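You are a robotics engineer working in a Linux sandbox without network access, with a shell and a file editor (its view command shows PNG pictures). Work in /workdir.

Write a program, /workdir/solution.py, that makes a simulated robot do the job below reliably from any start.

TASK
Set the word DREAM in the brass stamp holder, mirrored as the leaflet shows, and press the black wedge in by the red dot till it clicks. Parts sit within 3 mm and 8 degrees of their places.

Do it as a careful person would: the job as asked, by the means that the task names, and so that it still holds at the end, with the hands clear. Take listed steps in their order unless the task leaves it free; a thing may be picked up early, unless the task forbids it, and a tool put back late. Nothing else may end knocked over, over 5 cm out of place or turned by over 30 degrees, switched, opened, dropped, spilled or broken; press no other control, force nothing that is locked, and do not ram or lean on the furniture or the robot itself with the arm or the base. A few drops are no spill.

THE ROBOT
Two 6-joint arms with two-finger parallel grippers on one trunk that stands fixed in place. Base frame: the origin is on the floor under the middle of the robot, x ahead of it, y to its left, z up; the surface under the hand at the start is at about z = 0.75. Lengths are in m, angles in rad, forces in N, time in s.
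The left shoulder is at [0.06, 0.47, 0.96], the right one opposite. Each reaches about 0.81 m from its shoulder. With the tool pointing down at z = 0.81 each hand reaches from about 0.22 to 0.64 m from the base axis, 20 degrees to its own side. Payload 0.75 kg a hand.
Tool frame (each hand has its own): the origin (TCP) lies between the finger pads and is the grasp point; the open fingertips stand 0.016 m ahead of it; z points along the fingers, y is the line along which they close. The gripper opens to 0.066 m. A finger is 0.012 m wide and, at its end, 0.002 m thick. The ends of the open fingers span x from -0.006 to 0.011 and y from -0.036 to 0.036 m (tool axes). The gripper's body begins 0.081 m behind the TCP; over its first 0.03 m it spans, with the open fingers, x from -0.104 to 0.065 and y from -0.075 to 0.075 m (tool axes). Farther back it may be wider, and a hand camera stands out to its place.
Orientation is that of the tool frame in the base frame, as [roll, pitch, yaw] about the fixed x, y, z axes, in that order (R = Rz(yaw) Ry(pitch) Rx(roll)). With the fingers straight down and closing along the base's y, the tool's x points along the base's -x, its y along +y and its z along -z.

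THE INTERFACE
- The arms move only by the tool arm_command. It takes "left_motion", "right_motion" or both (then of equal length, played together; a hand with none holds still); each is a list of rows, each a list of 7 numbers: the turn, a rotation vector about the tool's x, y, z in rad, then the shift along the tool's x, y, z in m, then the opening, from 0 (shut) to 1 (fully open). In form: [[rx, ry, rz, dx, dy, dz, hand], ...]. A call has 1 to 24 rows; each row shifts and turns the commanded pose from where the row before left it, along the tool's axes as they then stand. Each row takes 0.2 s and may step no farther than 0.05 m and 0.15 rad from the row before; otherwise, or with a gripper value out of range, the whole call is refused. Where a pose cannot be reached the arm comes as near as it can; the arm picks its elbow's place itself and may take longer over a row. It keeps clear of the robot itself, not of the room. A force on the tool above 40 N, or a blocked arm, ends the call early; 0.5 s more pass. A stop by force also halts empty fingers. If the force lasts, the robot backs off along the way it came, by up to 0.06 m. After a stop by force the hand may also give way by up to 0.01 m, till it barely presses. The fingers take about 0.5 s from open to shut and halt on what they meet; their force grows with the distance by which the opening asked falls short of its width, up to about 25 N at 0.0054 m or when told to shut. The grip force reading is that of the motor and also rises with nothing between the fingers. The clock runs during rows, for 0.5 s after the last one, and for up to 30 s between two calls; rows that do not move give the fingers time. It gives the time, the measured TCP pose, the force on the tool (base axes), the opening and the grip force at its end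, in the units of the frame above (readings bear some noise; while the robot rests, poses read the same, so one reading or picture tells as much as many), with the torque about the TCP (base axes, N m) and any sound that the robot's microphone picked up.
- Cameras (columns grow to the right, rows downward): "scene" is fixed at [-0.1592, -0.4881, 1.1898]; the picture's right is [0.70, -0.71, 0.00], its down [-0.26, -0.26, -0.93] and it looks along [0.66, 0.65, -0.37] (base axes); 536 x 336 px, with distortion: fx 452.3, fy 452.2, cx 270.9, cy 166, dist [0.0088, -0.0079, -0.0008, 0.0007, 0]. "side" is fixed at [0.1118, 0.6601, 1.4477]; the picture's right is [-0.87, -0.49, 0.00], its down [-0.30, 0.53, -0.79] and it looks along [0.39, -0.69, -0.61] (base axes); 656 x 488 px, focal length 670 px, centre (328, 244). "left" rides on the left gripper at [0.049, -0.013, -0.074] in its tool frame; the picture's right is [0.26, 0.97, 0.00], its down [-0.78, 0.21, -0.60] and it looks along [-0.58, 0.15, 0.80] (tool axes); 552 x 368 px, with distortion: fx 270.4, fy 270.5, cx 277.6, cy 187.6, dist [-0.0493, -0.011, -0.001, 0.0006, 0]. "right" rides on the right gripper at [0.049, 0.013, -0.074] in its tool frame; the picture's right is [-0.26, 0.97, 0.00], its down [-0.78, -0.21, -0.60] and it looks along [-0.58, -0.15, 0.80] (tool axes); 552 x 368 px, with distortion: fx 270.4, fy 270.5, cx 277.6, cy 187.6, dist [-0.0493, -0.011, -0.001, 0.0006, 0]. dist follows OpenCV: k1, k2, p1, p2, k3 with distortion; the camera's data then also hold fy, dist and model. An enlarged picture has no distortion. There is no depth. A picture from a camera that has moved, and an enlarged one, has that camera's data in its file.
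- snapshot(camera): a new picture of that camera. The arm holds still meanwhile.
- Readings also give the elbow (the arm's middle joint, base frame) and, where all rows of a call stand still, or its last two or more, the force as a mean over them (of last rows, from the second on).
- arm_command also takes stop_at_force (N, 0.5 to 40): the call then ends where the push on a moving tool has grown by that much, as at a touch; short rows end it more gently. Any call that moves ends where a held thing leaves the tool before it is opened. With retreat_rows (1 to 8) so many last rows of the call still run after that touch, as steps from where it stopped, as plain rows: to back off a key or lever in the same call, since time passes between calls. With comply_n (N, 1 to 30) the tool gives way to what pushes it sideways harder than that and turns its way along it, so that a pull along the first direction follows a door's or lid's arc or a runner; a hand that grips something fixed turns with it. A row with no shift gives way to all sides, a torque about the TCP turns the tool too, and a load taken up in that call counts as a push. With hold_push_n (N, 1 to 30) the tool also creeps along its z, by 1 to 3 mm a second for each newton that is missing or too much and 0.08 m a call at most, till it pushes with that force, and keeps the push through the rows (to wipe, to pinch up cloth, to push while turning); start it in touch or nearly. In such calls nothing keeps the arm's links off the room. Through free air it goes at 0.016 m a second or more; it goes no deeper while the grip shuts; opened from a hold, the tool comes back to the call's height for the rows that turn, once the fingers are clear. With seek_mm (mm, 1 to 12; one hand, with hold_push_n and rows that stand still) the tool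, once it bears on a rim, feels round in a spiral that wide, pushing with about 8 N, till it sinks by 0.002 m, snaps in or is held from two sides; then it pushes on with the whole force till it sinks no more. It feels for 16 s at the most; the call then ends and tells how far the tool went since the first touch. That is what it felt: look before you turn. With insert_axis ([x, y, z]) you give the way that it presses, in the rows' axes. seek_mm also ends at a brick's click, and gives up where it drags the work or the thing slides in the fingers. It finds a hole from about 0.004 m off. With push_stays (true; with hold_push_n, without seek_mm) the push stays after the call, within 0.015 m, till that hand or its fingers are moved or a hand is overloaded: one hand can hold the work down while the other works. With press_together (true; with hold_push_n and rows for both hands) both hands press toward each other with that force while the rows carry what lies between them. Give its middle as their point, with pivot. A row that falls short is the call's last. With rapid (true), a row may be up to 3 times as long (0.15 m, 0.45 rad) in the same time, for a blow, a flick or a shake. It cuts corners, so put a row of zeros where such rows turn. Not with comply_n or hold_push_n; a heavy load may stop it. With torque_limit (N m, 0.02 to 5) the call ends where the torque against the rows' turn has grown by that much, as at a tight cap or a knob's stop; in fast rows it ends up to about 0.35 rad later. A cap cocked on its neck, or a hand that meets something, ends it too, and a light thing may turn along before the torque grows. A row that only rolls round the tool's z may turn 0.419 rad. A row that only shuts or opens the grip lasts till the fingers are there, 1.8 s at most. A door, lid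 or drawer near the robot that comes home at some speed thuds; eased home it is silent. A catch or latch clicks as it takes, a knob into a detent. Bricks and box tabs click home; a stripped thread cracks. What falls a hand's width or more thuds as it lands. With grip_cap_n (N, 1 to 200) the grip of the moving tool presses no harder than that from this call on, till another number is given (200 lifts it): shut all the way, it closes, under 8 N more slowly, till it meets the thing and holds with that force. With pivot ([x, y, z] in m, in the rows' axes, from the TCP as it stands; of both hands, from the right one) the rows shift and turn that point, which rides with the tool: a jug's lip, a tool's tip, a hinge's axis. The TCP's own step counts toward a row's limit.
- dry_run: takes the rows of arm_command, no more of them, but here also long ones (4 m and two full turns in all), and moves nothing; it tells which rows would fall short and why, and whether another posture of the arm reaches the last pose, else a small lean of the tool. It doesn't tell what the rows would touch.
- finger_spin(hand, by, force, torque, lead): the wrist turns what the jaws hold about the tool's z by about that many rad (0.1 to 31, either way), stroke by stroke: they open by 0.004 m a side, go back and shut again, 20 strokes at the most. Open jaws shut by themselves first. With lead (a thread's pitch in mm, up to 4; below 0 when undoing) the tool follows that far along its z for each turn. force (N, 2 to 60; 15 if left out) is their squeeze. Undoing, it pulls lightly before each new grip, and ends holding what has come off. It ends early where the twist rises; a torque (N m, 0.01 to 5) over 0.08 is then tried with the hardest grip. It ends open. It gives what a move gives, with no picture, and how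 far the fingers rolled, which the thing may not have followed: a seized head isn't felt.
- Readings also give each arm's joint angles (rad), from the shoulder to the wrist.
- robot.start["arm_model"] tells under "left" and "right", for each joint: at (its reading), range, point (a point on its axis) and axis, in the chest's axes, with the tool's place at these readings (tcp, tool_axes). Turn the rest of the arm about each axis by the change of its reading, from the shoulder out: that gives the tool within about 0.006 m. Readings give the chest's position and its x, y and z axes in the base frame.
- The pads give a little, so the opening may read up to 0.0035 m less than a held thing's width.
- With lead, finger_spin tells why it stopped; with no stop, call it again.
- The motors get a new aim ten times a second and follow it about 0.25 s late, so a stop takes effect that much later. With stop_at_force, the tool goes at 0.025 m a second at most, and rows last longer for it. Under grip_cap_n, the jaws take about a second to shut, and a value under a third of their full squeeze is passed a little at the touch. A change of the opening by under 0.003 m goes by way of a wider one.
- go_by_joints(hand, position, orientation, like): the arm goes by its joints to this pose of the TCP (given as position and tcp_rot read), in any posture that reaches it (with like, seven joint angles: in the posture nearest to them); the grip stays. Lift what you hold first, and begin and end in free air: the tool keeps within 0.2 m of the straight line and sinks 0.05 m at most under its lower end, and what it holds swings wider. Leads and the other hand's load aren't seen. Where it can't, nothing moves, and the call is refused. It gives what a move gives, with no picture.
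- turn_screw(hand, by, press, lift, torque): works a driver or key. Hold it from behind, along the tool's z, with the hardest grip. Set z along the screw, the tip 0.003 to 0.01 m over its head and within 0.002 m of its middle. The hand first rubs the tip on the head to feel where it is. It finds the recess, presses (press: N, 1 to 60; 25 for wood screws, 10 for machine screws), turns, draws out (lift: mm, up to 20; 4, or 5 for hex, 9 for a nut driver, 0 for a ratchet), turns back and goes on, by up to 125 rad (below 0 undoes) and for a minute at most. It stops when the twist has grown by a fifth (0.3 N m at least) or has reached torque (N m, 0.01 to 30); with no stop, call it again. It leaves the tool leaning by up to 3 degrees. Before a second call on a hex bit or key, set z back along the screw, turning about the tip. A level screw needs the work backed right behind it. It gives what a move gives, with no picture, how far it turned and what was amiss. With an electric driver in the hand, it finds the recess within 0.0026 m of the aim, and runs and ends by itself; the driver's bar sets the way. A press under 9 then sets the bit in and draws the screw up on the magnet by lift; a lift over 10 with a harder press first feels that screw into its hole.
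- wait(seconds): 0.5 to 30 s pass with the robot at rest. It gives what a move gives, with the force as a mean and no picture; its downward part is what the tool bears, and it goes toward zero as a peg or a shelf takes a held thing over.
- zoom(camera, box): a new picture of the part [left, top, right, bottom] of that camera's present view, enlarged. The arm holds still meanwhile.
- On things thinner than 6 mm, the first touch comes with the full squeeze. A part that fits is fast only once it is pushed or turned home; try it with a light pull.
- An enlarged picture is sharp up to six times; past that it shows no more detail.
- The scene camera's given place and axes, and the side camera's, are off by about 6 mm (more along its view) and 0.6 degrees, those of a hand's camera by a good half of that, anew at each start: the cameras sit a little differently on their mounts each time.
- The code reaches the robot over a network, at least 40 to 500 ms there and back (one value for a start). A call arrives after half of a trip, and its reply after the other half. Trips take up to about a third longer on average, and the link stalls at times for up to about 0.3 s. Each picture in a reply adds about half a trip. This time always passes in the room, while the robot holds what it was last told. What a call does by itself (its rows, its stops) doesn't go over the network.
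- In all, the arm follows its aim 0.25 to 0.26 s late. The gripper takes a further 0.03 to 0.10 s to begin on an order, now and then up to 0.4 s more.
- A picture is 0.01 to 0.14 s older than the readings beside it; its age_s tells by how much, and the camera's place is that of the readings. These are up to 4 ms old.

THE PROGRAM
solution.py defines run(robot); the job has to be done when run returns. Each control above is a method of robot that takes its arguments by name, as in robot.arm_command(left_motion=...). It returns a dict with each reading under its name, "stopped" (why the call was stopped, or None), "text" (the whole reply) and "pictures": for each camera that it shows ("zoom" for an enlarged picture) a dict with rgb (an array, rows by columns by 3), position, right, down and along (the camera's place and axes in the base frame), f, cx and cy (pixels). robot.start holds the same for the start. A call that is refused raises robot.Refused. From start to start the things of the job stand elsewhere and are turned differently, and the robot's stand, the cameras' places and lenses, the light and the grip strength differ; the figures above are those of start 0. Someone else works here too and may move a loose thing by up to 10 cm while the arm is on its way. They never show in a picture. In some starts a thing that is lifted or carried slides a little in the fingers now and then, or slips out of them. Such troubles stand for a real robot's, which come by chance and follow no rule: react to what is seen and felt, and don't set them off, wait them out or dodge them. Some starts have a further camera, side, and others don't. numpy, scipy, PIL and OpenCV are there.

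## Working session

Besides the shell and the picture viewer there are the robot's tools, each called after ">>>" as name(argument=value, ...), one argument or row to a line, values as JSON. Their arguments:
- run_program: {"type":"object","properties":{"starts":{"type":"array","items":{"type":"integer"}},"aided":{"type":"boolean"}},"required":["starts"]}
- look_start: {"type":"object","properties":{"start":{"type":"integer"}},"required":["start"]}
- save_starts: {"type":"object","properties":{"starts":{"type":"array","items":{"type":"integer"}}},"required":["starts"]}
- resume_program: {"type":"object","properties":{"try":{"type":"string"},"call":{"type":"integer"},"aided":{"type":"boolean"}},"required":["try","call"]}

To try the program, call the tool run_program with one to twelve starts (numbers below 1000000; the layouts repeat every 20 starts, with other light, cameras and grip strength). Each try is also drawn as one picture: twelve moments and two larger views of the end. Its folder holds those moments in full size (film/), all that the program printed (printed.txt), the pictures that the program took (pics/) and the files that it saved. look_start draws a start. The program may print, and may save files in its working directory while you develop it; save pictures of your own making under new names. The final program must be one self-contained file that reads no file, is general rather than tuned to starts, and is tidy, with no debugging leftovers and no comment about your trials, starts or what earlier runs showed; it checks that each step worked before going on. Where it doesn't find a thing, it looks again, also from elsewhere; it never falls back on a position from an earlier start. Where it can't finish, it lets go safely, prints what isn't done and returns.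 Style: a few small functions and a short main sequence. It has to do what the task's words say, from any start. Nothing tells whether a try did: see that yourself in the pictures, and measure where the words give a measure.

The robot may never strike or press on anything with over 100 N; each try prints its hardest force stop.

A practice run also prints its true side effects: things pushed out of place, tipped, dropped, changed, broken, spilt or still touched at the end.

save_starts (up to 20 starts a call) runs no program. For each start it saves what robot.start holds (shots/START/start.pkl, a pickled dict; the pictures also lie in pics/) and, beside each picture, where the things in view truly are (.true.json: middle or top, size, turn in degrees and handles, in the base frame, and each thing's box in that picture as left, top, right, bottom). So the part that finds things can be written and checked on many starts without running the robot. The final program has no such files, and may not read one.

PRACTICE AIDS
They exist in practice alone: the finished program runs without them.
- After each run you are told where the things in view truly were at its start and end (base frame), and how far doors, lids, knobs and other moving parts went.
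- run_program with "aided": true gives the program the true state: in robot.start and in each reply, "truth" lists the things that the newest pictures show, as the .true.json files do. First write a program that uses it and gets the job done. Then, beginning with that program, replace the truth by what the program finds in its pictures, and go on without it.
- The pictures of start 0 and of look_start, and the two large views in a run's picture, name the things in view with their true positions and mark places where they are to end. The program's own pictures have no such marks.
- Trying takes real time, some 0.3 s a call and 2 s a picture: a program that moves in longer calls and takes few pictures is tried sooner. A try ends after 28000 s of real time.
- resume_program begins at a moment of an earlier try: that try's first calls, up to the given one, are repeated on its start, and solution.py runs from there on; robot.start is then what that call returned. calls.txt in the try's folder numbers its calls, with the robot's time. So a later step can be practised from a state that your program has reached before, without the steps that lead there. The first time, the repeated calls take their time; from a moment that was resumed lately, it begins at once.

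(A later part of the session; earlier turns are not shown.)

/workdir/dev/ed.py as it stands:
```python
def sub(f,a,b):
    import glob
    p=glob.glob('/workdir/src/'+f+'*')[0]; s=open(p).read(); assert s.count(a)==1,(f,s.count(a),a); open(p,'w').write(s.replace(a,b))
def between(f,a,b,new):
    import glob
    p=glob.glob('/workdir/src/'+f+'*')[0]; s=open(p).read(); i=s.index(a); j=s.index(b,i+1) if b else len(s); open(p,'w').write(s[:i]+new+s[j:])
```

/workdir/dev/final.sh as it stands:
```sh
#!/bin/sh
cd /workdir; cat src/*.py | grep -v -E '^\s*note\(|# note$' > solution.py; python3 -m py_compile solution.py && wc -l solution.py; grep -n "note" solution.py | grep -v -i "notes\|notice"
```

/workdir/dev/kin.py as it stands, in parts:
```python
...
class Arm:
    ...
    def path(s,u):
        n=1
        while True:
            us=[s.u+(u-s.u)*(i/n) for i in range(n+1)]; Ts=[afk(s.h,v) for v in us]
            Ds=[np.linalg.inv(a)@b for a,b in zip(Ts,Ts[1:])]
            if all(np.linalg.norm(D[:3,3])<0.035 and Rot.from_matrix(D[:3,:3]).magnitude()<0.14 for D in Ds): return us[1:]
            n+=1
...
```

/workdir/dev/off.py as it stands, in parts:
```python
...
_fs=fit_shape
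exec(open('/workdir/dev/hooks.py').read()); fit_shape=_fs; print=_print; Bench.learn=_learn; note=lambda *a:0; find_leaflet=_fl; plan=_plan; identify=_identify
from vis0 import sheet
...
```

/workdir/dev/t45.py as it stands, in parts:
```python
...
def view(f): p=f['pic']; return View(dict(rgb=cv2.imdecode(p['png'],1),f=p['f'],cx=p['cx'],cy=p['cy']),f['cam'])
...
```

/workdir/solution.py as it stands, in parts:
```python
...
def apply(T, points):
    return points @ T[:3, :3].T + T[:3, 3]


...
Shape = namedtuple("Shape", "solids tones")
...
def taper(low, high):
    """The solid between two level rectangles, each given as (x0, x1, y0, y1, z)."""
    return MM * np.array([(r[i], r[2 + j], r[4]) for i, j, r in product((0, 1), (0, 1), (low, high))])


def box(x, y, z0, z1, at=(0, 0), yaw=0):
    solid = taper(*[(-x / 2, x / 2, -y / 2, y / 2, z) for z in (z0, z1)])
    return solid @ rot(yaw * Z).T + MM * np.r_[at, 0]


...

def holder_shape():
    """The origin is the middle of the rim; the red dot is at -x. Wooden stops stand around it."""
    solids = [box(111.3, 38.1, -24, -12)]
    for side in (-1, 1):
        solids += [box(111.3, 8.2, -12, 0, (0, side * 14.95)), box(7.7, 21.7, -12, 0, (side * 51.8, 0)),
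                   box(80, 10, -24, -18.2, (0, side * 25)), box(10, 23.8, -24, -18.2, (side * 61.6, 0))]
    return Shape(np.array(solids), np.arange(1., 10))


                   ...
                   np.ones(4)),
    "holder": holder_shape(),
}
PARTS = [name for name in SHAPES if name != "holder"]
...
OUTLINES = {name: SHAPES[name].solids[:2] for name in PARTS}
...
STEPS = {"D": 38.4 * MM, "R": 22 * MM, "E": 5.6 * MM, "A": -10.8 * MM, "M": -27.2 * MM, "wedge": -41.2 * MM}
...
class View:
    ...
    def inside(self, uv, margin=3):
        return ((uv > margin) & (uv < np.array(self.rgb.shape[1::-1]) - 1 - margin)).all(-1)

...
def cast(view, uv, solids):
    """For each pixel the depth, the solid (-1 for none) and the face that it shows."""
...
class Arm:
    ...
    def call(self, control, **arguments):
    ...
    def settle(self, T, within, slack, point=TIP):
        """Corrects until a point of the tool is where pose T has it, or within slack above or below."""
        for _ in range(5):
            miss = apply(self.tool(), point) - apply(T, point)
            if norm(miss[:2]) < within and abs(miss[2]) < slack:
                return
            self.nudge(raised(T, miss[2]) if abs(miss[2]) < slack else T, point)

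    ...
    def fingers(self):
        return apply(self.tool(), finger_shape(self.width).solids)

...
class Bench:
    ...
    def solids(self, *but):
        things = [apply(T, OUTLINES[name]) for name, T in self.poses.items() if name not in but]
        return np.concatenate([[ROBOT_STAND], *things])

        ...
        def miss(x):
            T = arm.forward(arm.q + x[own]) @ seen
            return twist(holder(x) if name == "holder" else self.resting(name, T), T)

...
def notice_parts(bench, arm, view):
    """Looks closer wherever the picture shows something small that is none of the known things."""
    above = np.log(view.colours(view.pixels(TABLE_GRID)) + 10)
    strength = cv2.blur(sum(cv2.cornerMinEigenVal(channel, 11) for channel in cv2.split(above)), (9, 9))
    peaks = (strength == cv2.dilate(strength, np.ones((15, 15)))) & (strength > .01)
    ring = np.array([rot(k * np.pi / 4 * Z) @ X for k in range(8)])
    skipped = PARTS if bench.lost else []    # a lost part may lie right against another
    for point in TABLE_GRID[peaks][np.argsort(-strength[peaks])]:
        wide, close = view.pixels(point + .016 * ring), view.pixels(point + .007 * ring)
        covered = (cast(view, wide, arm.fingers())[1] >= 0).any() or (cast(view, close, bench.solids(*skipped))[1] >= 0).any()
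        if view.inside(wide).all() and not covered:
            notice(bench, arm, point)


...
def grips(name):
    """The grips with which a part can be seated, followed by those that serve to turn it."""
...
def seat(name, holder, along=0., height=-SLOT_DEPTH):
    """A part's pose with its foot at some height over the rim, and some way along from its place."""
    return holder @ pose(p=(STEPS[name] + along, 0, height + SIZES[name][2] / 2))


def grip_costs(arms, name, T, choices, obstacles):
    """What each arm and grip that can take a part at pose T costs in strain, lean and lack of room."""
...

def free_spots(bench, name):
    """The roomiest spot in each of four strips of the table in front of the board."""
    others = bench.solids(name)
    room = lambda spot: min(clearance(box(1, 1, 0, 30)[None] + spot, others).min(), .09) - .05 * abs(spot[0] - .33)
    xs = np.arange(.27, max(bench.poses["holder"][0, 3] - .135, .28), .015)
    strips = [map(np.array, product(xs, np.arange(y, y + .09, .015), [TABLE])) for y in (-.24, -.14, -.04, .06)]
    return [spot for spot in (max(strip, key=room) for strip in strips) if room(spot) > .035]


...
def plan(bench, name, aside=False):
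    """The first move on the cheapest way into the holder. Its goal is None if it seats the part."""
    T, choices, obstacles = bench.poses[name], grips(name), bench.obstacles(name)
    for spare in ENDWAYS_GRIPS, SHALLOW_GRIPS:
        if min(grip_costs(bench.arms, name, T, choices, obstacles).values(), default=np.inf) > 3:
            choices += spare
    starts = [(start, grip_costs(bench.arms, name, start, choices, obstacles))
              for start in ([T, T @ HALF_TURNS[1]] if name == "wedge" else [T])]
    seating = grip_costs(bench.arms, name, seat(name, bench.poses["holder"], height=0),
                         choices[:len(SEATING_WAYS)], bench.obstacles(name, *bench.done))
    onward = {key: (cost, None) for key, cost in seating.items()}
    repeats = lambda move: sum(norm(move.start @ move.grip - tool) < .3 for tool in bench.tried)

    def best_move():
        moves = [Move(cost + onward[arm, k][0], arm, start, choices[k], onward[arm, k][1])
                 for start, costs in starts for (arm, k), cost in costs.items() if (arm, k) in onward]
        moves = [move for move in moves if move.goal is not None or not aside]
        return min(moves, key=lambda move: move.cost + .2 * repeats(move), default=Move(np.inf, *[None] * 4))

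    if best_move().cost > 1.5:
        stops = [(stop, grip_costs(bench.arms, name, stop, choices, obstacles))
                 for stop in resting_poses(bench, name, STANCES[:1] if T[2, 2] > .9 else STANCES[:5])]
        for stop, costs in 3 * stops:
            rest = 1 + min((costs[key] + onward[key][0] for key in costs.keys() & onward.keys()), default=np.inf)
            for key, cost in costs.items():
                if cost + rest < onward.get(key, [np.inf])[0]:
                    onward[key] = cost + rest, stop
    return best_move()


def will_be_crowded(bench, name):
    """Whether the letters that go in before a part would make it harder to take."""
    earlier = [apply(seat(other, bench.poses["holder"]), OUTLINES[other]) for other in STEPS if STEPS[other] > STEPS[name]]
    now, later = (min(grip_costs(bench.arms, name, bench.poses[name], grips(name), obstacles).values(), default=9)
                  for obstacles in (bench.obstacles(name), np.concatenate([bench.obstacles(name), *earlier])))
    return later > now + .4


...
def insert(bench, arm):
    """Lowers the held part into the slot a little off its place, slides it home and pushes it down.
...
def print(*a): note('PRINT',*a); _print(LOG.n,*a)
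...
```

View /workdir/runs/033_start77/film.png

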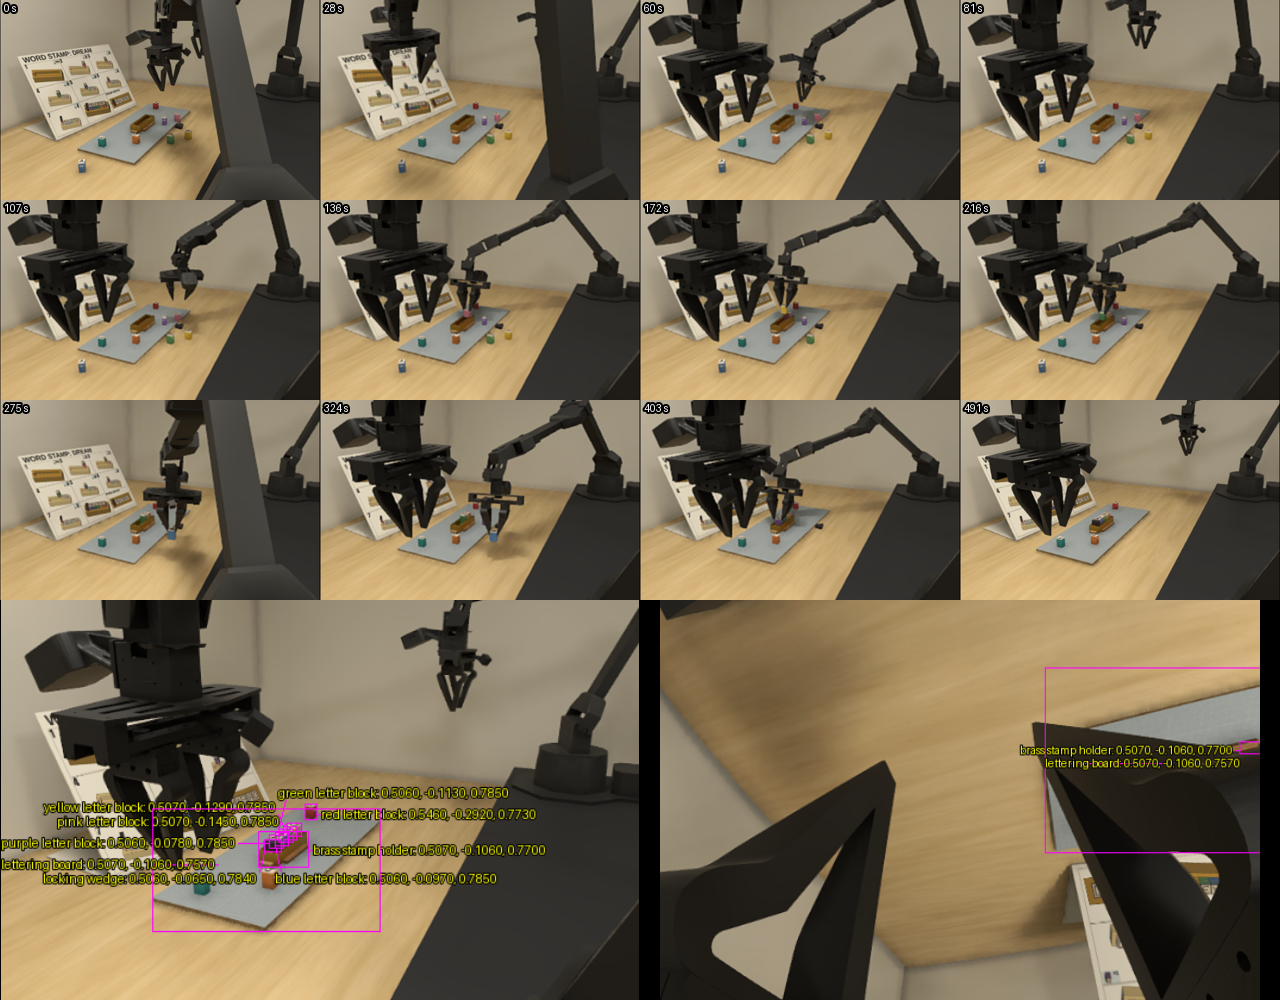

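```bash
cd /workdir && python3 - <<'E'
import sys; sys.path.insert(0,'/workdir/dev')
from ed import *
sub('c_','''            if norm(miss[:2]) < within and abs(miss[2]) < slack:
                return
''','''            if (norm(miss[:2]) < within and abs(miss[2]) < slack) or (self.load and self.clicked):
                return
''')
sub('c_','''        """Corrects until a point of the tool is where pose T has it, or within slack above or below."""''',
'''        """Corrects until a point of the tool is where pose T has it, with some slack in height, or the load clicks."""''')
E
dev/final.sh; awk 'length>120 {print FILENAME":"FNR": "length": "$0}' src/*.py; python3 -m pyflakes solution.py 2>&1 | head
```

```text
1260 solution.py
src/a_base.py:140: 122:     "wedge": Shape(np.array([box(11, 28, .3, 12.8), taper((-5.5, 5.5, -14, 14, 12.8), (-4.85, 4.85, -13.35, 13.35, 13.5)),
src/a_base.py:141: 123:                              box(10.7, 20, -6.6, .3), taper((-4.4, 4.4, -9.9, 9.9, -13.5), (-5.35, 5.35, -10, 10, -6.6))]),
src/c_arm.py:56: 128:         near = np.array([(reach - .565) / .035, (roll - 1.5) / .5, (.6 - pitch) / .35, (pitch - 1.75) / .3, (spin - 2.5) / .35])
src/c_arm.py:88: 121:         self.call("go_by_joints", hand=self.side, position=T[:3, 3].tolist(), like=np.insert(aim * signs, 2, 0).tolist(),
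src/e_survey.py:138: 126:         covered = (cast(view, wide, arm.fingers())[1] >= 0).any() or (cast(view, close, bench.solids(*skipped))[1] >= 0).any()
src/f_plan.py:107: 123:     earlier = [apply(seat(other, bench.poses["holder"]), OUTLINES[other]) for other in STEPS if STEPS[other] > STEPS[name]]
src/f_plan.py:117: 128:     costs = [min(grip_costs([arm], name, stop, [inv(held)], obstacles).values(), default=np.inf) - stop[2, 2] for stop in stops]
python3.13: No module named pyflakes
```

```bash
cd /workdir && python3 - <<'E'
import sys; sys.path.insert(0,'/workdir/dev')
from ed import *
between('a_','''    "wedge": Shape(np.array([box(11, 28, .3, 12.8)''','''    "holder": holder_shape(),''','''    "wedge": wedge_shape(),
''')
sub('a_','''def holder_shape():''','''def wedge_shape():
    head = box(11, 28, .3, 12.8), taper((-5.5, 5.5, -14, 14, 12.8), (-4.85, 4.85, -13.35, 13.35, 13.5))
    stem = box(10.7, 20, -6.6, .3), taper((-4.4, 4.4, -9.9, 9.9, -13.5), (-5.35, 5.35, -10, 10, -6.6))
    return Shape(np.array(head + stem), np.ones(4))


def holder_shape():''')
sub('c_','''        near = np.array([(reach - .565) / .035, (roll - 1.5) / .5, (.6 - pitch) / .35, (pitch - 1.75) / .3, (spin - 2.5) / .35])
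''','''        near = np.r_[reach - .565, roll - 1.5, .6 - pitch, pitch - 1.75, spin - 2.5] / (.035, .5, .35, .3, .35)
''')
sub('c_','''        self.call("go_by_joints", hand=self.side, position=T[:3, 3].tolist(), like=np.insert(aim * signs, 2, 0).tolist(),
                  orientation=Rotation.from_matrix(T[:3, :3]).as_euler("xyz").tolist())
''','''        self.call("go_by_joints", hand=self.side, position=T[:3, 3].tolist(),
                  orientation=Rotation.from_matrix(T[:3, :3]).as_euler("xyz").tolist(),
                  like=np.insert(aim * signs, 2, 0).tolist())
''')
sub('e_','''    skipped = PARTS if bench.lost else []    # a lost part may lie right against another
''','''    shows = lambda uv, solids: (cast(view, uv, solids)[1] >= 0).any()
    open_to_doubt = PARTS if bench.lost else []    # a lost part may lie right against another
''')
sub('e_','''        covered = (cast(view, wide, arm.fingers())[1] >= 0).any() or (cast(view, close, bench.solids(*skipped))[1] >= 0).any()
        if view.inside(wide).all() and not covered:
''','''        if view.inside(wide).all() and not (shows(wide, arm.fingers()) or shows(close, bench.solids(*open_to_doubt))):
''')
sub('f_','''def free_spots(bench, name):''','''def least_cost(arms, name, T, choices, obstacles):
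    return min(grip_costs(arms, name, T, choices, obstacles).values(), default=np.inf)


def free_spots(bench, name):''')
sub('f_','''        if min(grip_costs(bench.arms, name, T, choices, obstacles).values(), default=np.inf) > 3:''','''        if least_cost(bench.arms, name, T, choices, obstacles) > 3:''')
between('f_','''    earlier = [apply(seat(other''','''    return later > now + .4''','''    earlier = [apply(seat(other, bench.poses["holder"]), OUTLINES[other])
               for other in STEPS if STEPS[other] > STEPS[name]]
    now, later = (least_cost(bench.arms, name, bench.poses[name], grips(name), obstacles)
                  for obstacles in (bench.obstacles(name), np.concatenate([bench.obstacles(name), *earlier])))
''')
sub('f_','''    costs = [min(grip_costs([arm], name, stop, [inv(held)], obstacles).values(), default=np.inf) - stop[2, 2] for stop in stops]''','''    costs = [least_cost([arm], name, stop, [inv(held)], obstacles) - stop[2, 2] for stop in stops]''')
E
dev/final.sh; awk 'length>120 {print FILENAME":"FNR": "length}' solution.py; python3 - <<'E'
import ast,re,collections
s=open('/workdir/solution.py').read(); t=ast.parse(s)
names=[n.name for n in ast.walk(t) if isinstance(n,(ast.FunctionDef,ast.ClassDef))]
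for n in t.body:
    if isinstance(n,ast.Assign): names+=[x.id for tg in n.targets for x in ast.walk(tg) if isinstance(x,ast.Name)]
    if isinstance(n,(ast.Import,ast.ImportFrom)): names+=[a.asname or a.name for a in n.names]
print('unused:',[n for n in set(names) if len(re.findall(r'\b'+n+r'\b',s))<2])
for f in ast.walk(t):
    if isinstance(f,ast.FunctionDef):
        st={x.id for x in ast.walk(f) if isinstance(x,ast.Name) and isinstance(x.ctx,ast.Store)}|{a.arg for a in f.args.args}
        ld={x.id for x in ast.walk(f) if isinstance(x,ast.Name) and isinstance(x.ctx,ast.Load)}
        if st-ld-{'_','self'}: print(f.name,st-ld)
print('longest:',sorted(((f.end_lineno-f.lineno+1,f.name) for f in ast.walk(t) if isinstance(f,ast.FunctionDef)),reverse=True)[:6])
exec(s)
E
grep -n -i "open(\|pickle\|truth\|import os\|trial\|debug" solution.py
```

```text
1270 solution.py
unused: ['run', 'CUBE']
longest: [(35, 'insert'), (30, 'identify'), (28, 'plan'), (27, 'refine'), (26, 'learn'), (20, 'pick')]
```

```bash
cd /workdir && sed -i '/^CUBE = /d' src/a_base.py && dev/final.sh && md5sum solution.py && cp solution.py /tmp/final_034.py && sed -n '/^def insert/,/^def press/p' solution.py
```

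```text
1269 solution.py
```

>>> run_program(
  starts=[84,85,86,87,88,89,90,91,92,93,94,95],
  aided=false,
)

```text
start 84: the program ran to its end; ended at 618 s after 367 calls; force stops 0; side effects: none; picture: runs/034_start84/film.png
truly, at the start (base frame, m): pink letter block middle [0.354, -0.089, 0.765], turned 165.0 degrees; yellow letter block middle [0.597, 0.171, 0.773], turned -135.0 degrees; green letter block middle [0.369, 0.059, 0.765], turned -153.0 degrees; blue letter block middle [0.418, -0.126, 0.773], turned 38.0 degrees; purple letter block middle [0.523, -0.299, 0.765], turned -82.0 degrees; locking wedge middle [0.438, 0.068, 0.771], turned 124.0 degrees; orange letter block middle [0.46, 0.115, 0.773], turned -90.0 degrees; brass stamp holder middle [0.505, -0.01, 0.77], turned -90.0 degrees; red letter block middle [0.545, -0.195, 0.773], turned -90.0 degrees; lettering board middle [0.505, -0.01, 0.757], turned -90.0 degrees; teal letter block middle [0.545, 0.175, 0.773], turned 90.0 degrees; stamp leaflet middle [0.745, 0.046, 0.883], turned -87.0 degrees
truly, at the end (base frame, m): pink letter block middle [0.505, -0.048, 0.785], turned -90.0 degrees; yellow letter block middle [0.505, -0.032, 0.785], turned -90.0 degrees; green letter block middle [0.505, -0.016, 0.785], turned -90.0 degrees; blue letter block middle [0.506, 0.0, 0.785], turned -90.0 degrees; purple letter block middle [0.506, 0.017, 0.785], turned -90.0 degrees; locking wedge middle [0.505, 0.032, 0.784], turned -90.0 degrees; red letter block middle [0.545, -0.195, 0.773], turned -90.0 degrees; orange letter block middle [0.46, 0.115, 0.773], turned -90.0 degrees; teal letter block middle [0.545, 0.175, 0.773], turned 90.0 degrees

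start 85: the program ran to its end; ended at 490 s after 290 calls; force stops 0; side effects: none; picture: runs/034_start85/film.png
truly, at the start (base frame, m): pink letter block middle [0.417, -0.293, 0.765], turned -37.0 degrees; yellow letter block middle [0.467, -0.106, 0.773], turned 66.0 degrees; green letter block middle [0.412, 0.024, 0.773], turned -104.0 degrees; blue letter block middle [0.576, -0.022, 0.773], turned -61.0 degrees; purple letter block middle [0.432, -0.017, 0.773], turned -174.0 degrees; locking wedge middle [0.356, -0.064, 0.763], turned 94.0 degrees; orange letter block middle [0.46, 0.115, 0.773], turned -90.0 degrees; brass stamp holder middle [0.505, -0.01, 0.77], turned -90.0 degrees; teal letter block middle [0.545, 0.175, 0.773], turned 90.0 degrees; lettering board middle [0.505, -0.01, 0.757], turned -90.0 degrees; red letter block middle [0.545, -0.195, 0.773], turned -90.0 degrees; stamp leaflet middle [0.742, 0.103, 0.883], turned -91.0 degrees
truly, at the end (base frame, m): pink letter block middle [0.505, -0.048, 0.785], turned -90.0 degrees; yellow letter block middle [0.505, -0.032, 0.785], turned -90.0 degrees; green letter block middle [0.505, -0.016, 0.785], turned -90.0 degrees; blue letter block middle [0.505, 0.0, 0.785], turned -90.0 degrees; purple letter block middle [0.505, 0.017, 0.785], turned -90.0 degrees; locking wedge middle [0.505, 0.032, 0.784], turned 89.0 degrees; red letter block middle [0.545, -0.195, 0.773], turned -90.0 degrees; orange letter block middle [0.46, 0.115, 0.773], turned -90.0 degrees; teal letter block middle [0.545, 0.175, 0.773], turned 90.0 degrees

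start 86: the program ran to its end; ended at 599 s after 341 calls; force stops 0; side effects: none; picture: runs/034_start86/film.png
truly, at the start (base frame, m): pink letter block middle [0.396, -0.011, 0.765], turned -137.0 degrees; yellow letter block middle [0.678, -0.212, 0.765], turned 66.0 degrees; green letter block middle [0.418, 0.074, 0.765], turned -93.0 degrees; blue letter block middle [0.43, -0.085, 0.76], turned -81.0 degrees; purple letter block middle [0.55, -0.17, 0.773], turned -167.0 degrees; locking wedge middle [0.473, -0.15, 0.771], turned -71.0 degrees; orange letter block middle [0.51, 0.065, 0.773], turned -90.0 degrees; teal letter block middle [0.595, 0.125, 0.773], turned 90.0 degrees; brass stamp holder middle [0.555, -0.06, 0.77], turned -90.0 degrees; lettering board middle [0.555, -0.06, 0.757], turned -90.0 degrees; red letter block middle [0.595, -0.245, 0.773], turned -90.0 degrees
truly, at the end (base frame, m): pink letter block middle [0.556, -0.098, 0.785], turned -90.0 degrees; yellow letter block middle [0.556, -0.082, 0.785], turned -90.0 degrees; green letter block middle [0.555, -0.066, 0.785], turned -89.0 degrees; blue letter block middle [0.555, -0.049, 0.785], turned -93.0 degrees; purple letter block middle [0.555, -0.033, 0.785], turned -89.0 degrees; locking wedge middle [0.555, -0.019, 0.784], turned -89.0 degrees; red letter block middle [0.595, -0.245, 0.773], turned -90.0 degrees
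Trying again: stopped in row 8 (right hand): the held thing left the tool; the commanded pose is now the measured one

start 87: the program ran to its end; ended at 706 s after 329 calls; force stops 0; side effects: none; picture: runs/034_start87/film.png
truly, at the start (base frame, m): pink letter block middle [0.437, -0.08, 0.773], turned -94.0 degrees; yellow letter block middle [0.526, -0.198, 0.773], turned -26.0 degrees; green letter block middle [0.601, -0.253, 0.773], turned -48.0 degrees; blue letter block middle [0.39, 0.069, 0.765], turned -134.0 degrees; purple letter block middle [0.538, 0.016, 0.773], turned 65.0 degrees; locking wedge middle [0.329, -0.186, 0.763], turned 66.0 degrees; orange letter block middle [0.46, 0.015, 0.773], turned -90.0 degrees; teal letter block middle [0.545, 0.075, 0.773], turned 90.0 degrees; brass stamp holder middle [0.505, -0.11, 0.77], turned -90.0 degrees; lettering board middle [0.505, -0.11, 0.757], turned -90.0 degrees; red letter block middle [0.545, -0.295, 0.773], turned -90.0 degrees; stamp leaflet middle [0.778, -0.013, 0.883], turned -81.0 degrees
truly, at the end (base frame, m): pink letter block middle [0.505, -0.148, 0.785], turned -89.0 degrees; yellow letter block middle [0.505, -0.132, 0.785], turned -89.0 degrees; green letter block middle [0.505, -0.116, 0.785], turned -89.0 degrees; blue letter block middle [0.505, -0.1, 0.785], turned -89.0 degrees; purple letter block middle [0.505, -0.084, 0.785], turned -89.0 degrees; locking wedge middle [0.504, -0.069, 0.784], turned -89.0 degrees; red letter block middle [0.545, -0.295, 0.773], turned -90.0 degrees; slotted stand middle [0.505, 0.63, 0.76], turned -90.0 degrees; brass stamp holder middle [0.505, -0.11, 0.77], turned -89.0 degrees; lettering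 board middle [0.505, -0.11, 0.757], turned -90.0 degrees
Trying again: M is no longer where it was

start 88: the program ran to its end; ended at 694 s after 345 calls; force stops 0; side effects: none; picture: runs/034_start88/film.png
truly, at the start (base frame, m): pink letter block middle [0.429, -0.141, 0.773], turned 150.0 degrees; yellow letter block middle [0.545, -0.11, 0.773], turned 68.0 degrees; green letter block middle [0.5, -0.121, 0.773], turned -3.0 degrees; blue letter block middle [0.434, 0.078, 0.773], turned 141.0 degrees; purple letter block middle [0.443, -0.232, 0.773], turned -25.0 degrees; locking wedge middle [0.342, -0.021, 0.763], turned 5.0 degrees; orange letter block middle [0.46, 0.115, 0.773], turned -90.0 degrees; brass stamp holder middle [0.505, -0.01, 0.77], turned -90.0 degrees; lettering board middle [0.505, -0.01, 0.757], turned -90.0 degrees; teal letter block middle [0.545, 0.175, 0.773], turned 90.0 degrees; red letter block middle [0.545, -0.195, 0.773], turned -90.0 degrees; stamp leaflet middle [0.762, 0.103, 0.883], turned -98.0 degrees
truly, at the end (base frame, m): pink letter block middle [0.505, -0.048, 0.785], turned -90.0 degrees; yellow letter block middle [0.505, -0.032, 0.785], turned -90.0 degrees; green letter block middle [0.504, -0.016, 0.785], turned -90.0 degrees; blue letter block middle [0.505, 0.0, 0.785], turned -91.0 degrees; purple letter block middle [0.505, 0.016, 0.785], turned -90.0 degrees; locking wedge middle [0.505, 0.031, 0.784], turned -90.0 degrees; red letter block middle [0.545, -0.195, 0.773], turned -90.0 degrees; orange letter block middle [0.46, 0.115, 0.773], turned -90.0 degrees; teal letter block middle [0.545, 0.175, 0.773], turned 90.0 degrees

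start 89: the program ran to its end; ended at 647 s after 376 calls; force stops 0; side effects: none; picture: runs/034_start89/film.png
truly, at the start (base frame, m): pink letter block middle [0.632, -0.094, 0.765], turned -14.0 degrees; yellow letter block middle [0.47, -0.125, 0.773], turned -129.0 degrees; green letter block middle [0.497, 0.136, 0.773], turned 161.0 degrees; blue letter block middle [0.387, 0.178, 0.765], turned 89.0 degrees; purple letter block middle [0.598, -0.275, 0.765], turned 71.0 degrees; locking wedge middle [0.333, -0.112, 0.763], turned 74.0 degrees; orange letter block middle [0.46, 0.115, 0.773], turned -90.0 degrees; brass stamp holder middle [0.505, -0.01, 0.77], turned -90.0 degrees; lettering board middle [0.505, -0.01, 0.757], turned -90.0 degrees; red letter block middle [0.545, -0.195, 0.773], turned -90.0 degrees; teal letter block middle [0.545, 0.175, 0.773], turned 90.0 degrees
truly, at the end (base frame, m): pink letter block middle [0.506, -0.048, 0.785], turned -90.0 degrees; yellow letter block middle [0.506, -0.032, 0.785], turned -90.0 degrees; green letter block middle [0.506, -0.016, 0.785], turned -90.0 degrees; blue letter block middle [0.506, 0.0, 0.785], turned -90.0 degrees; purple letter block middle [0.505, 0.016, 0.785], turned -90.0 degrees; locking wedge middle [0.506, 0.031, 0.784], turned 90.0 degrees; orange letter block middle [0.46, 0.115, 0.773], turned -90.0 degrees; red letter block middle [0.545, -0.195, 0.773], turned -90.0 degrees; teal letter block middle [0.545, 0.175, 0.773], turned 90.0 degrees

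start 90: the program ran to its end; ended at 525 s after 294 calls; force stops 0; side effects: none; picture: runs/034_start90/film.png
truly, at the start (base frame, m): pink letter block middle [0.327, -0.047, 0.765], turned -24.0 degrees; yellow letter block middle [0.408, -0.13, 0.773], turned -151.0 degrees; green letter block middle [0.484, -0.146, 0.773], turned 5.0 degrees; blue letter block middle [0.456, 0.036, 0.773], turned -164.0 degrees; purple letter block middle [0.532, 0.14, 0.773], turned -9.0 degrees; locking wedge middle [0.468, -0.097, 0.771], turned -159.0 degrees; orange letter block middle [0.46, 0.115, 0.773], turned -90.0 degrees; brass stamp holder middle [0.505, -0.01, 0.77], turned -90.0 degrees; teal letter block middle [0.545, 0.175, 0.773], turned 90.0 degrees; lettering board middle [0.505, -0.01, 0.757], turned -90.0 degrees; red letter block middle [0.545, -0.195, 0.773], turned -90.0 degrees
truly, at the end (base frame, m): pink letter block middle [0.505, -0.048, 0.785], turned -90.0 degrees; yellow letter block middle [0.505, -0.032, 0.785], turned -90.0 degrees; green letter block middle [0.505, -0.016, 0.785], turned -90.0 degrees; blue letter block middle [0.505, 0.0, 0.785], turned -89.0 degrees; purple letter block middle [0.505, 0.017, 0.785], turned -90.0 degrees; locking wedge middle [0.505, 0.032, 0.784], turned -90.0 degrees; red letter block middle [0.545, -0.195, 0.773], turned -90.0 degrees; orange letter block middle [0.46, 0.115, 0.773], turned -90.0 degrees; teal letter block middle [0.545, 0.175, 0.773], turned 90.0 degrees

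start 91: the program ran to its end; ended at 726 s after 328 calls; force stops 0; side effects: none; picture: runs/034_start91/film.png
truly, at the start (base frame, m): pink letter block middle [0.57, -0.024, 0.773], turned -166.0 degrees; yellow letter block middle [0.447, 0.067, 0.773], turned 2.0 degrees; green letter block middle [0.553, -0.229, 0.773], turned -150.0 degrees; blue letter block middle [0.354, -0.154, 0.765], turned -108.0 degrees; purple letter block middle [0.362, -0.047, 0.765], turned 25.0 degrees; locking wedge middle [0.452, -0.052, 0.771], turned 32.0 degrees; orange letter block middle [0.46, 0.115, 0.773], turned -90.0 degrees; brass stamp holder middle [0.505, -0.01, 0.77], turned -90.0 degrees; lettering board middle [0.505, -0.01, 0.757], turned -90.0 degrees; teal letter block middle [0.545, 0.175, 0.773], turned 90.0 degrees; red letter block middle [0.545, -0.195, 0.773], turned -90.0 degrees; stamp leaflet middle [0.745, 0.045, 0.883], turned -94.0 degrees
truly, at the end (base frame, m): pink letter block middle [0.505, -0.048, 0.785], turned -90.0 degrees; yellow letter block middle [0.506, -0.032, 0.785], turned -90.0 degrees; green letter block middle [0.506, -0.016, 0.785], turned -90.0 degrees; blue letter block middle [0.506, 0.0, 0.785], turned -90.0 degrees; purple letter block middle [0.505, 0.016, 0.785], turned -90.0 degrees; locking wedge middle [0.506, 0.031, 0.784], turned 90.0 degrees; red letter block middle [0.545, -0.195, 0.773], turned -90.0 degrees; orange letter block middle [0.46, 0.115, 0.773], turned -90.0 degrees; teal letter block middle [0.545, 0.175, 0.773], turned 90.0 degrees

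start 92: the program ran to its end; ended at 607 s after 322 calls; force stops 0; side effects: none; picture: runs/034_start92/film.png
truly, at the start (base frame, m): pink letter block middle [0.568, -0.236, 0.773], turned -138.0 degrees; yellow letter block middle [0.426, -0.137, 0.773], turned -90.0 degrees; green letter block middle [0.635, 0.168, 0.758], turned 167.0 degrees; blue letter block middle [0.386, -0.086, 0.765], turned 177.0 degrees; purple letter block middle [0.342, -0.074, 0.765], turned -131.0 degrees; locking wedge middle [0.454, 0.023, 0.771], turned 17.0 degrees; red letter block middle [0.545, -0.195, 0.773], turned -90.0 degrees; brass stamp holder middle [0.505, -0.01, 0.77], turned -90.0 degrees; lettering board middle [0.505, -0.01, 0.757], turned -90.0 degrees; orange letter block middle [0.46, 0.115, 0.773], turned -90.0 degrees; teal letter block middle [0.545, 0.175, 0.773], turned 90.0 degrees; stamp leaflet middle [0.77, 0.004, 0.883], turned -101.0 degrees
truly, at the end (base frame, m): pink letter block middle [0.505, -0.048, 0.785], turned -89.0 degrees; yellow letter block middle [0.505, -0.032, 0.785], turned -89.0 degrees; green letter block middle [0.505, -0.016, 0.785], turned -90.0 degrees; blue letter block middle [0.505, 0.0, 0.785], turned -90.0 degrees; purple letter block middle [0.504, 0.016, 0.785], turned -90.0 degrees; locking wedge middle [0.504, 0.032, 0.784], turned -90.0 degrees; red letter block middle [0.545, -0.195, 0.773], turned -90.0 degrees; orange letter block middle [0.46, 0.115, 0.773], turned -90.0 degrees; teal letter block middle [0.545, 0.175, 0.773], turned 90.0 degrees

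start 93: the program ran to its end; ended at 503 s after 285 calls; force stops 0; side effects: none; picture: runs/034_start93/film.png
truly, at the start (base frame, m): pink letter block middle [0.601, -0.144, 0.773], turned -139.0 degrees; yellow letter block middle [0.542, -0.207, 0.773], turned -64.0 degrees; green letter block middle [0.427, -0.194, 0.773], turned 128.0 degrees; blue letter block middle [0.364, -0.178, 0.765], turned -152.0 degrees; purple letter block middle [0.349, 0.11, 0.765], turned 175.0 degrees; locking wedge middle [0.418, -0.02, 0.771], turned 61.0 degrees; orange letter block middle [0.46, 0.065, 0.773], turned -90.0 degrees; teal letter block middle [0.545, 0.125, 0.773], turned 90.0 degrees; brass stamp holder middle [0.505, -0.06, 0.77], turned -90.0 degrees; lettering board middle [0.505, -0.06, 0.757], turned -90.0 degrees; red letter block middle [0.545, -0.245, 0.773], turned -90.0 degrees
truly, at the end (base frame, m): pink letter block middle [0.504, -0.099, 0.785], turned -90.0 degrees; yellow letter block middle [0.504, -0.083, 0.785], turned -90.0 degrees; green letter block middle [0.505, -0.067, 0.785], turned -90.0 degrees; blue letter block middle [0.504, -0.051, 0.785], turned -89.0 degrees; purple letter block middle [0.505, -0.034, 0.785], turned -90.0 degrees; locking wedge middle [0.505, -0.019, 0.784], turned 90.0 degrees; red letter block middle [0.545, -0.245, 0.773], turned -90.0 degrees; slotted stand middle [0.505, 0.68, 0.76], turned -90.0 degrees; teal letter block middle [0.545, 0.125, 0.773], turned 90.0 degrees; orange letter block middle [0.46, 0.065, 0.773], turned -90.0 degrees
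Trying again: D is no longer where it was

start 94: the program ran to its end; ended at 738 s after 372 calls; force stops 0; side effects: none; picture: runs/034_start94/film.png
truly, at the start (base frame, m): pink letter block middle [0.438, 0.058, 0.765], turned -85.0 degrees; yellow letter block middle [0.461, -0.22, 0.773], turned 95.0 degrees; green letter block middle [0.431, 0.021, 0.765], turned -6.0 degrees; blue letter block middle [0.42, 0.112, 0.758], turned -18.0 degrees; purple letter block middle [0.602, 0.034, 0.773], turned -18.0 degrees; locking wedge middle [0.379, -0.129, 0.763], turned 28.0 degrees; orange letter block middle [0.51, 0.065, 0.773], turned -90.0 degrees; brass stamp holder middle [0.555, -0.06, 0.77], turned -90.0 degrees; lettering board middle [0.555, -0.06, 0.757], turned -90.0 degrees; teal letter block middle [0.595, 0.125, 0.773], turned 90.0 degrees; red letter block middle [0.595, -0.245, 0.773], turned -90.0 degrees
truly, at the end (base frame, m): pink letter block middle [0.556, -0.098, 0.785], turned -90.0 degrees; yellow letter block middle [0.556, -0.082, 0.785], turned -90.0 degrees; green letter block middle [0.556, -0.066, 0.785], turned -90.0 degrees; blue letter block middle [0.556, -0.05, 0.785], turned -90.0 degrees; purple letter block middle [0.556, -0.033, 0.785], turned -89.0 degrees; locking wedge middle [0.556, -0.019, 0.784], turned -89.0 degrees; red letter block middle [0.595, -0.245, 0.773], turned -90.0 degrees

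start 95: the program ran to its end; ended at 567 s after 310 calls; force stops 0; side effects: none; picture: runs/034_start95/film.png
truly, at the start (base frame, m): pink letter block middle [0.39, -0.186, 0.765], turned -148.0 degrees; yellow letter block middle [0.377, -0.071, 0.765], turned 99.0 degrees; green letter block middle [0.515, -0.098, 0.773], turned -143.0 degrees; blue letter block middle [0.32, -0.024, 0.765], turned -93.0 degrees; purple letter block middle [0.433, -0.091, 0.773], turned -136.0 degrees; locking wedge middle [0.386, -0.024, 0.763], turned -146.0 degrees; orange letter block middle [0.46, 0.115, 0.773], turned -90.0 degrees; brass stamp holder middle [0.505, -0.01, 0.77], turned -90.0 degrees; lettering board middle [0.505, -0.01, 0.757], turned -90.0 degrees; teal letter block middle [0.545, 0.175, 0.773], turned 90.0 degrees; red letter block middle [0.545, -0.195, 0.773], turned -90.0 degrees
truly, at the end (base frame, m): pink letter block middle [0.506, -0.049, 0.785], turned -90.0 degrees; yellow letter block middle [0.506, -0.033, 0.785], turned -90.0 degrees; green letter block middle [0.506, -0.017, 0.785], turned -90.0 degrees; blue letter block middle [0.506, -0.001, 0.785], turned -90.0 degrees; purple letter block middle [0.505, 0.015, 0.785], turned -90.0 degrees; locking wedge middle [0.506, 0.031, 0.784], turned -89.0 degrees; red letter block middle [0.545, -0.195, 0.773], turned -90.0 degrees; orange letter block middle [0.46, 0.115, 0.773], turned -90.0 degrees; teal letter block middle [0.545, 0.175, 0.773], turned 90.0 degrees
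```

```bash
cd /workdir && md5sum solution.py && cp solution.py /tmp/final_034.py; ls runs/034_start86; tail -4 runs/034_start86/calls.txt | cut -c1-220; for r in runs/034_*; do echo $r $(grep -o -i "snap\b\|\bpop\b\|thud" $r/calls.txt | tr '\n' ' '); done; ls runs/034_start86/pics | tail -8; ls runs/034_start86/film
```

```text
a1b36566a8403b0cb250af7e4571da94  solution.py
calls.txt
film
film.png
pics
printed.txt
solution.py
338 586.7 s arm_command
339 588.9 s arm_command
340 594.3 s arm_command
341 598.5 s arm_command
runs/034_start84
runs/034_start85
runs/034_start86
runs/034_start87
runs/034_start88
runs/034_start89
runs/034_start90
runs/034_start91
runs/034_start92
runs/034_start93
runs/034_start94
runs/034_start95
361_zoom.json
361_zoom.png
362_zoom.json
362_zoom.png
365_zoom.json
365_zoom.png
366_zoom.json
366_zoom.png
00_0s.png
01_30s.png
02_56s.png
03_82s.png
04_111s.png
05_145s.png
06_202s.png
07_255s.png
08_316s.png
09_399s.png
10_493s.png
11_599s.png
```

```bash
cd /workdir && python3 - <<'E'
import cv2,glob,numpy as np
def fit(im,w=700,h=440): return cv2.resize(im,(w,h),interpolation=cv2.INTER_CUBIC)
p=sorted(glob.glob('runs/034_start86/pics/*_zoom.png'))
a=cv2.imread(p[-1]); b=cv2.imread(sorted(glob.glob('runs/034_start95/pics/*_zoom.png'))[-3])
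c=cv2.imread(sorted(glob.glob('runs/034_start86/film/*.png'))[-1]); d=cv2.imread('runs/031_start69/dbg/063.jpg')
cv2.imwrite('view/m.png',np.vstack([np.hstack([fit(a),fit(b)]),np.hstack([fit(c),fit(d)])]))
E
```

```text
(no output)
```

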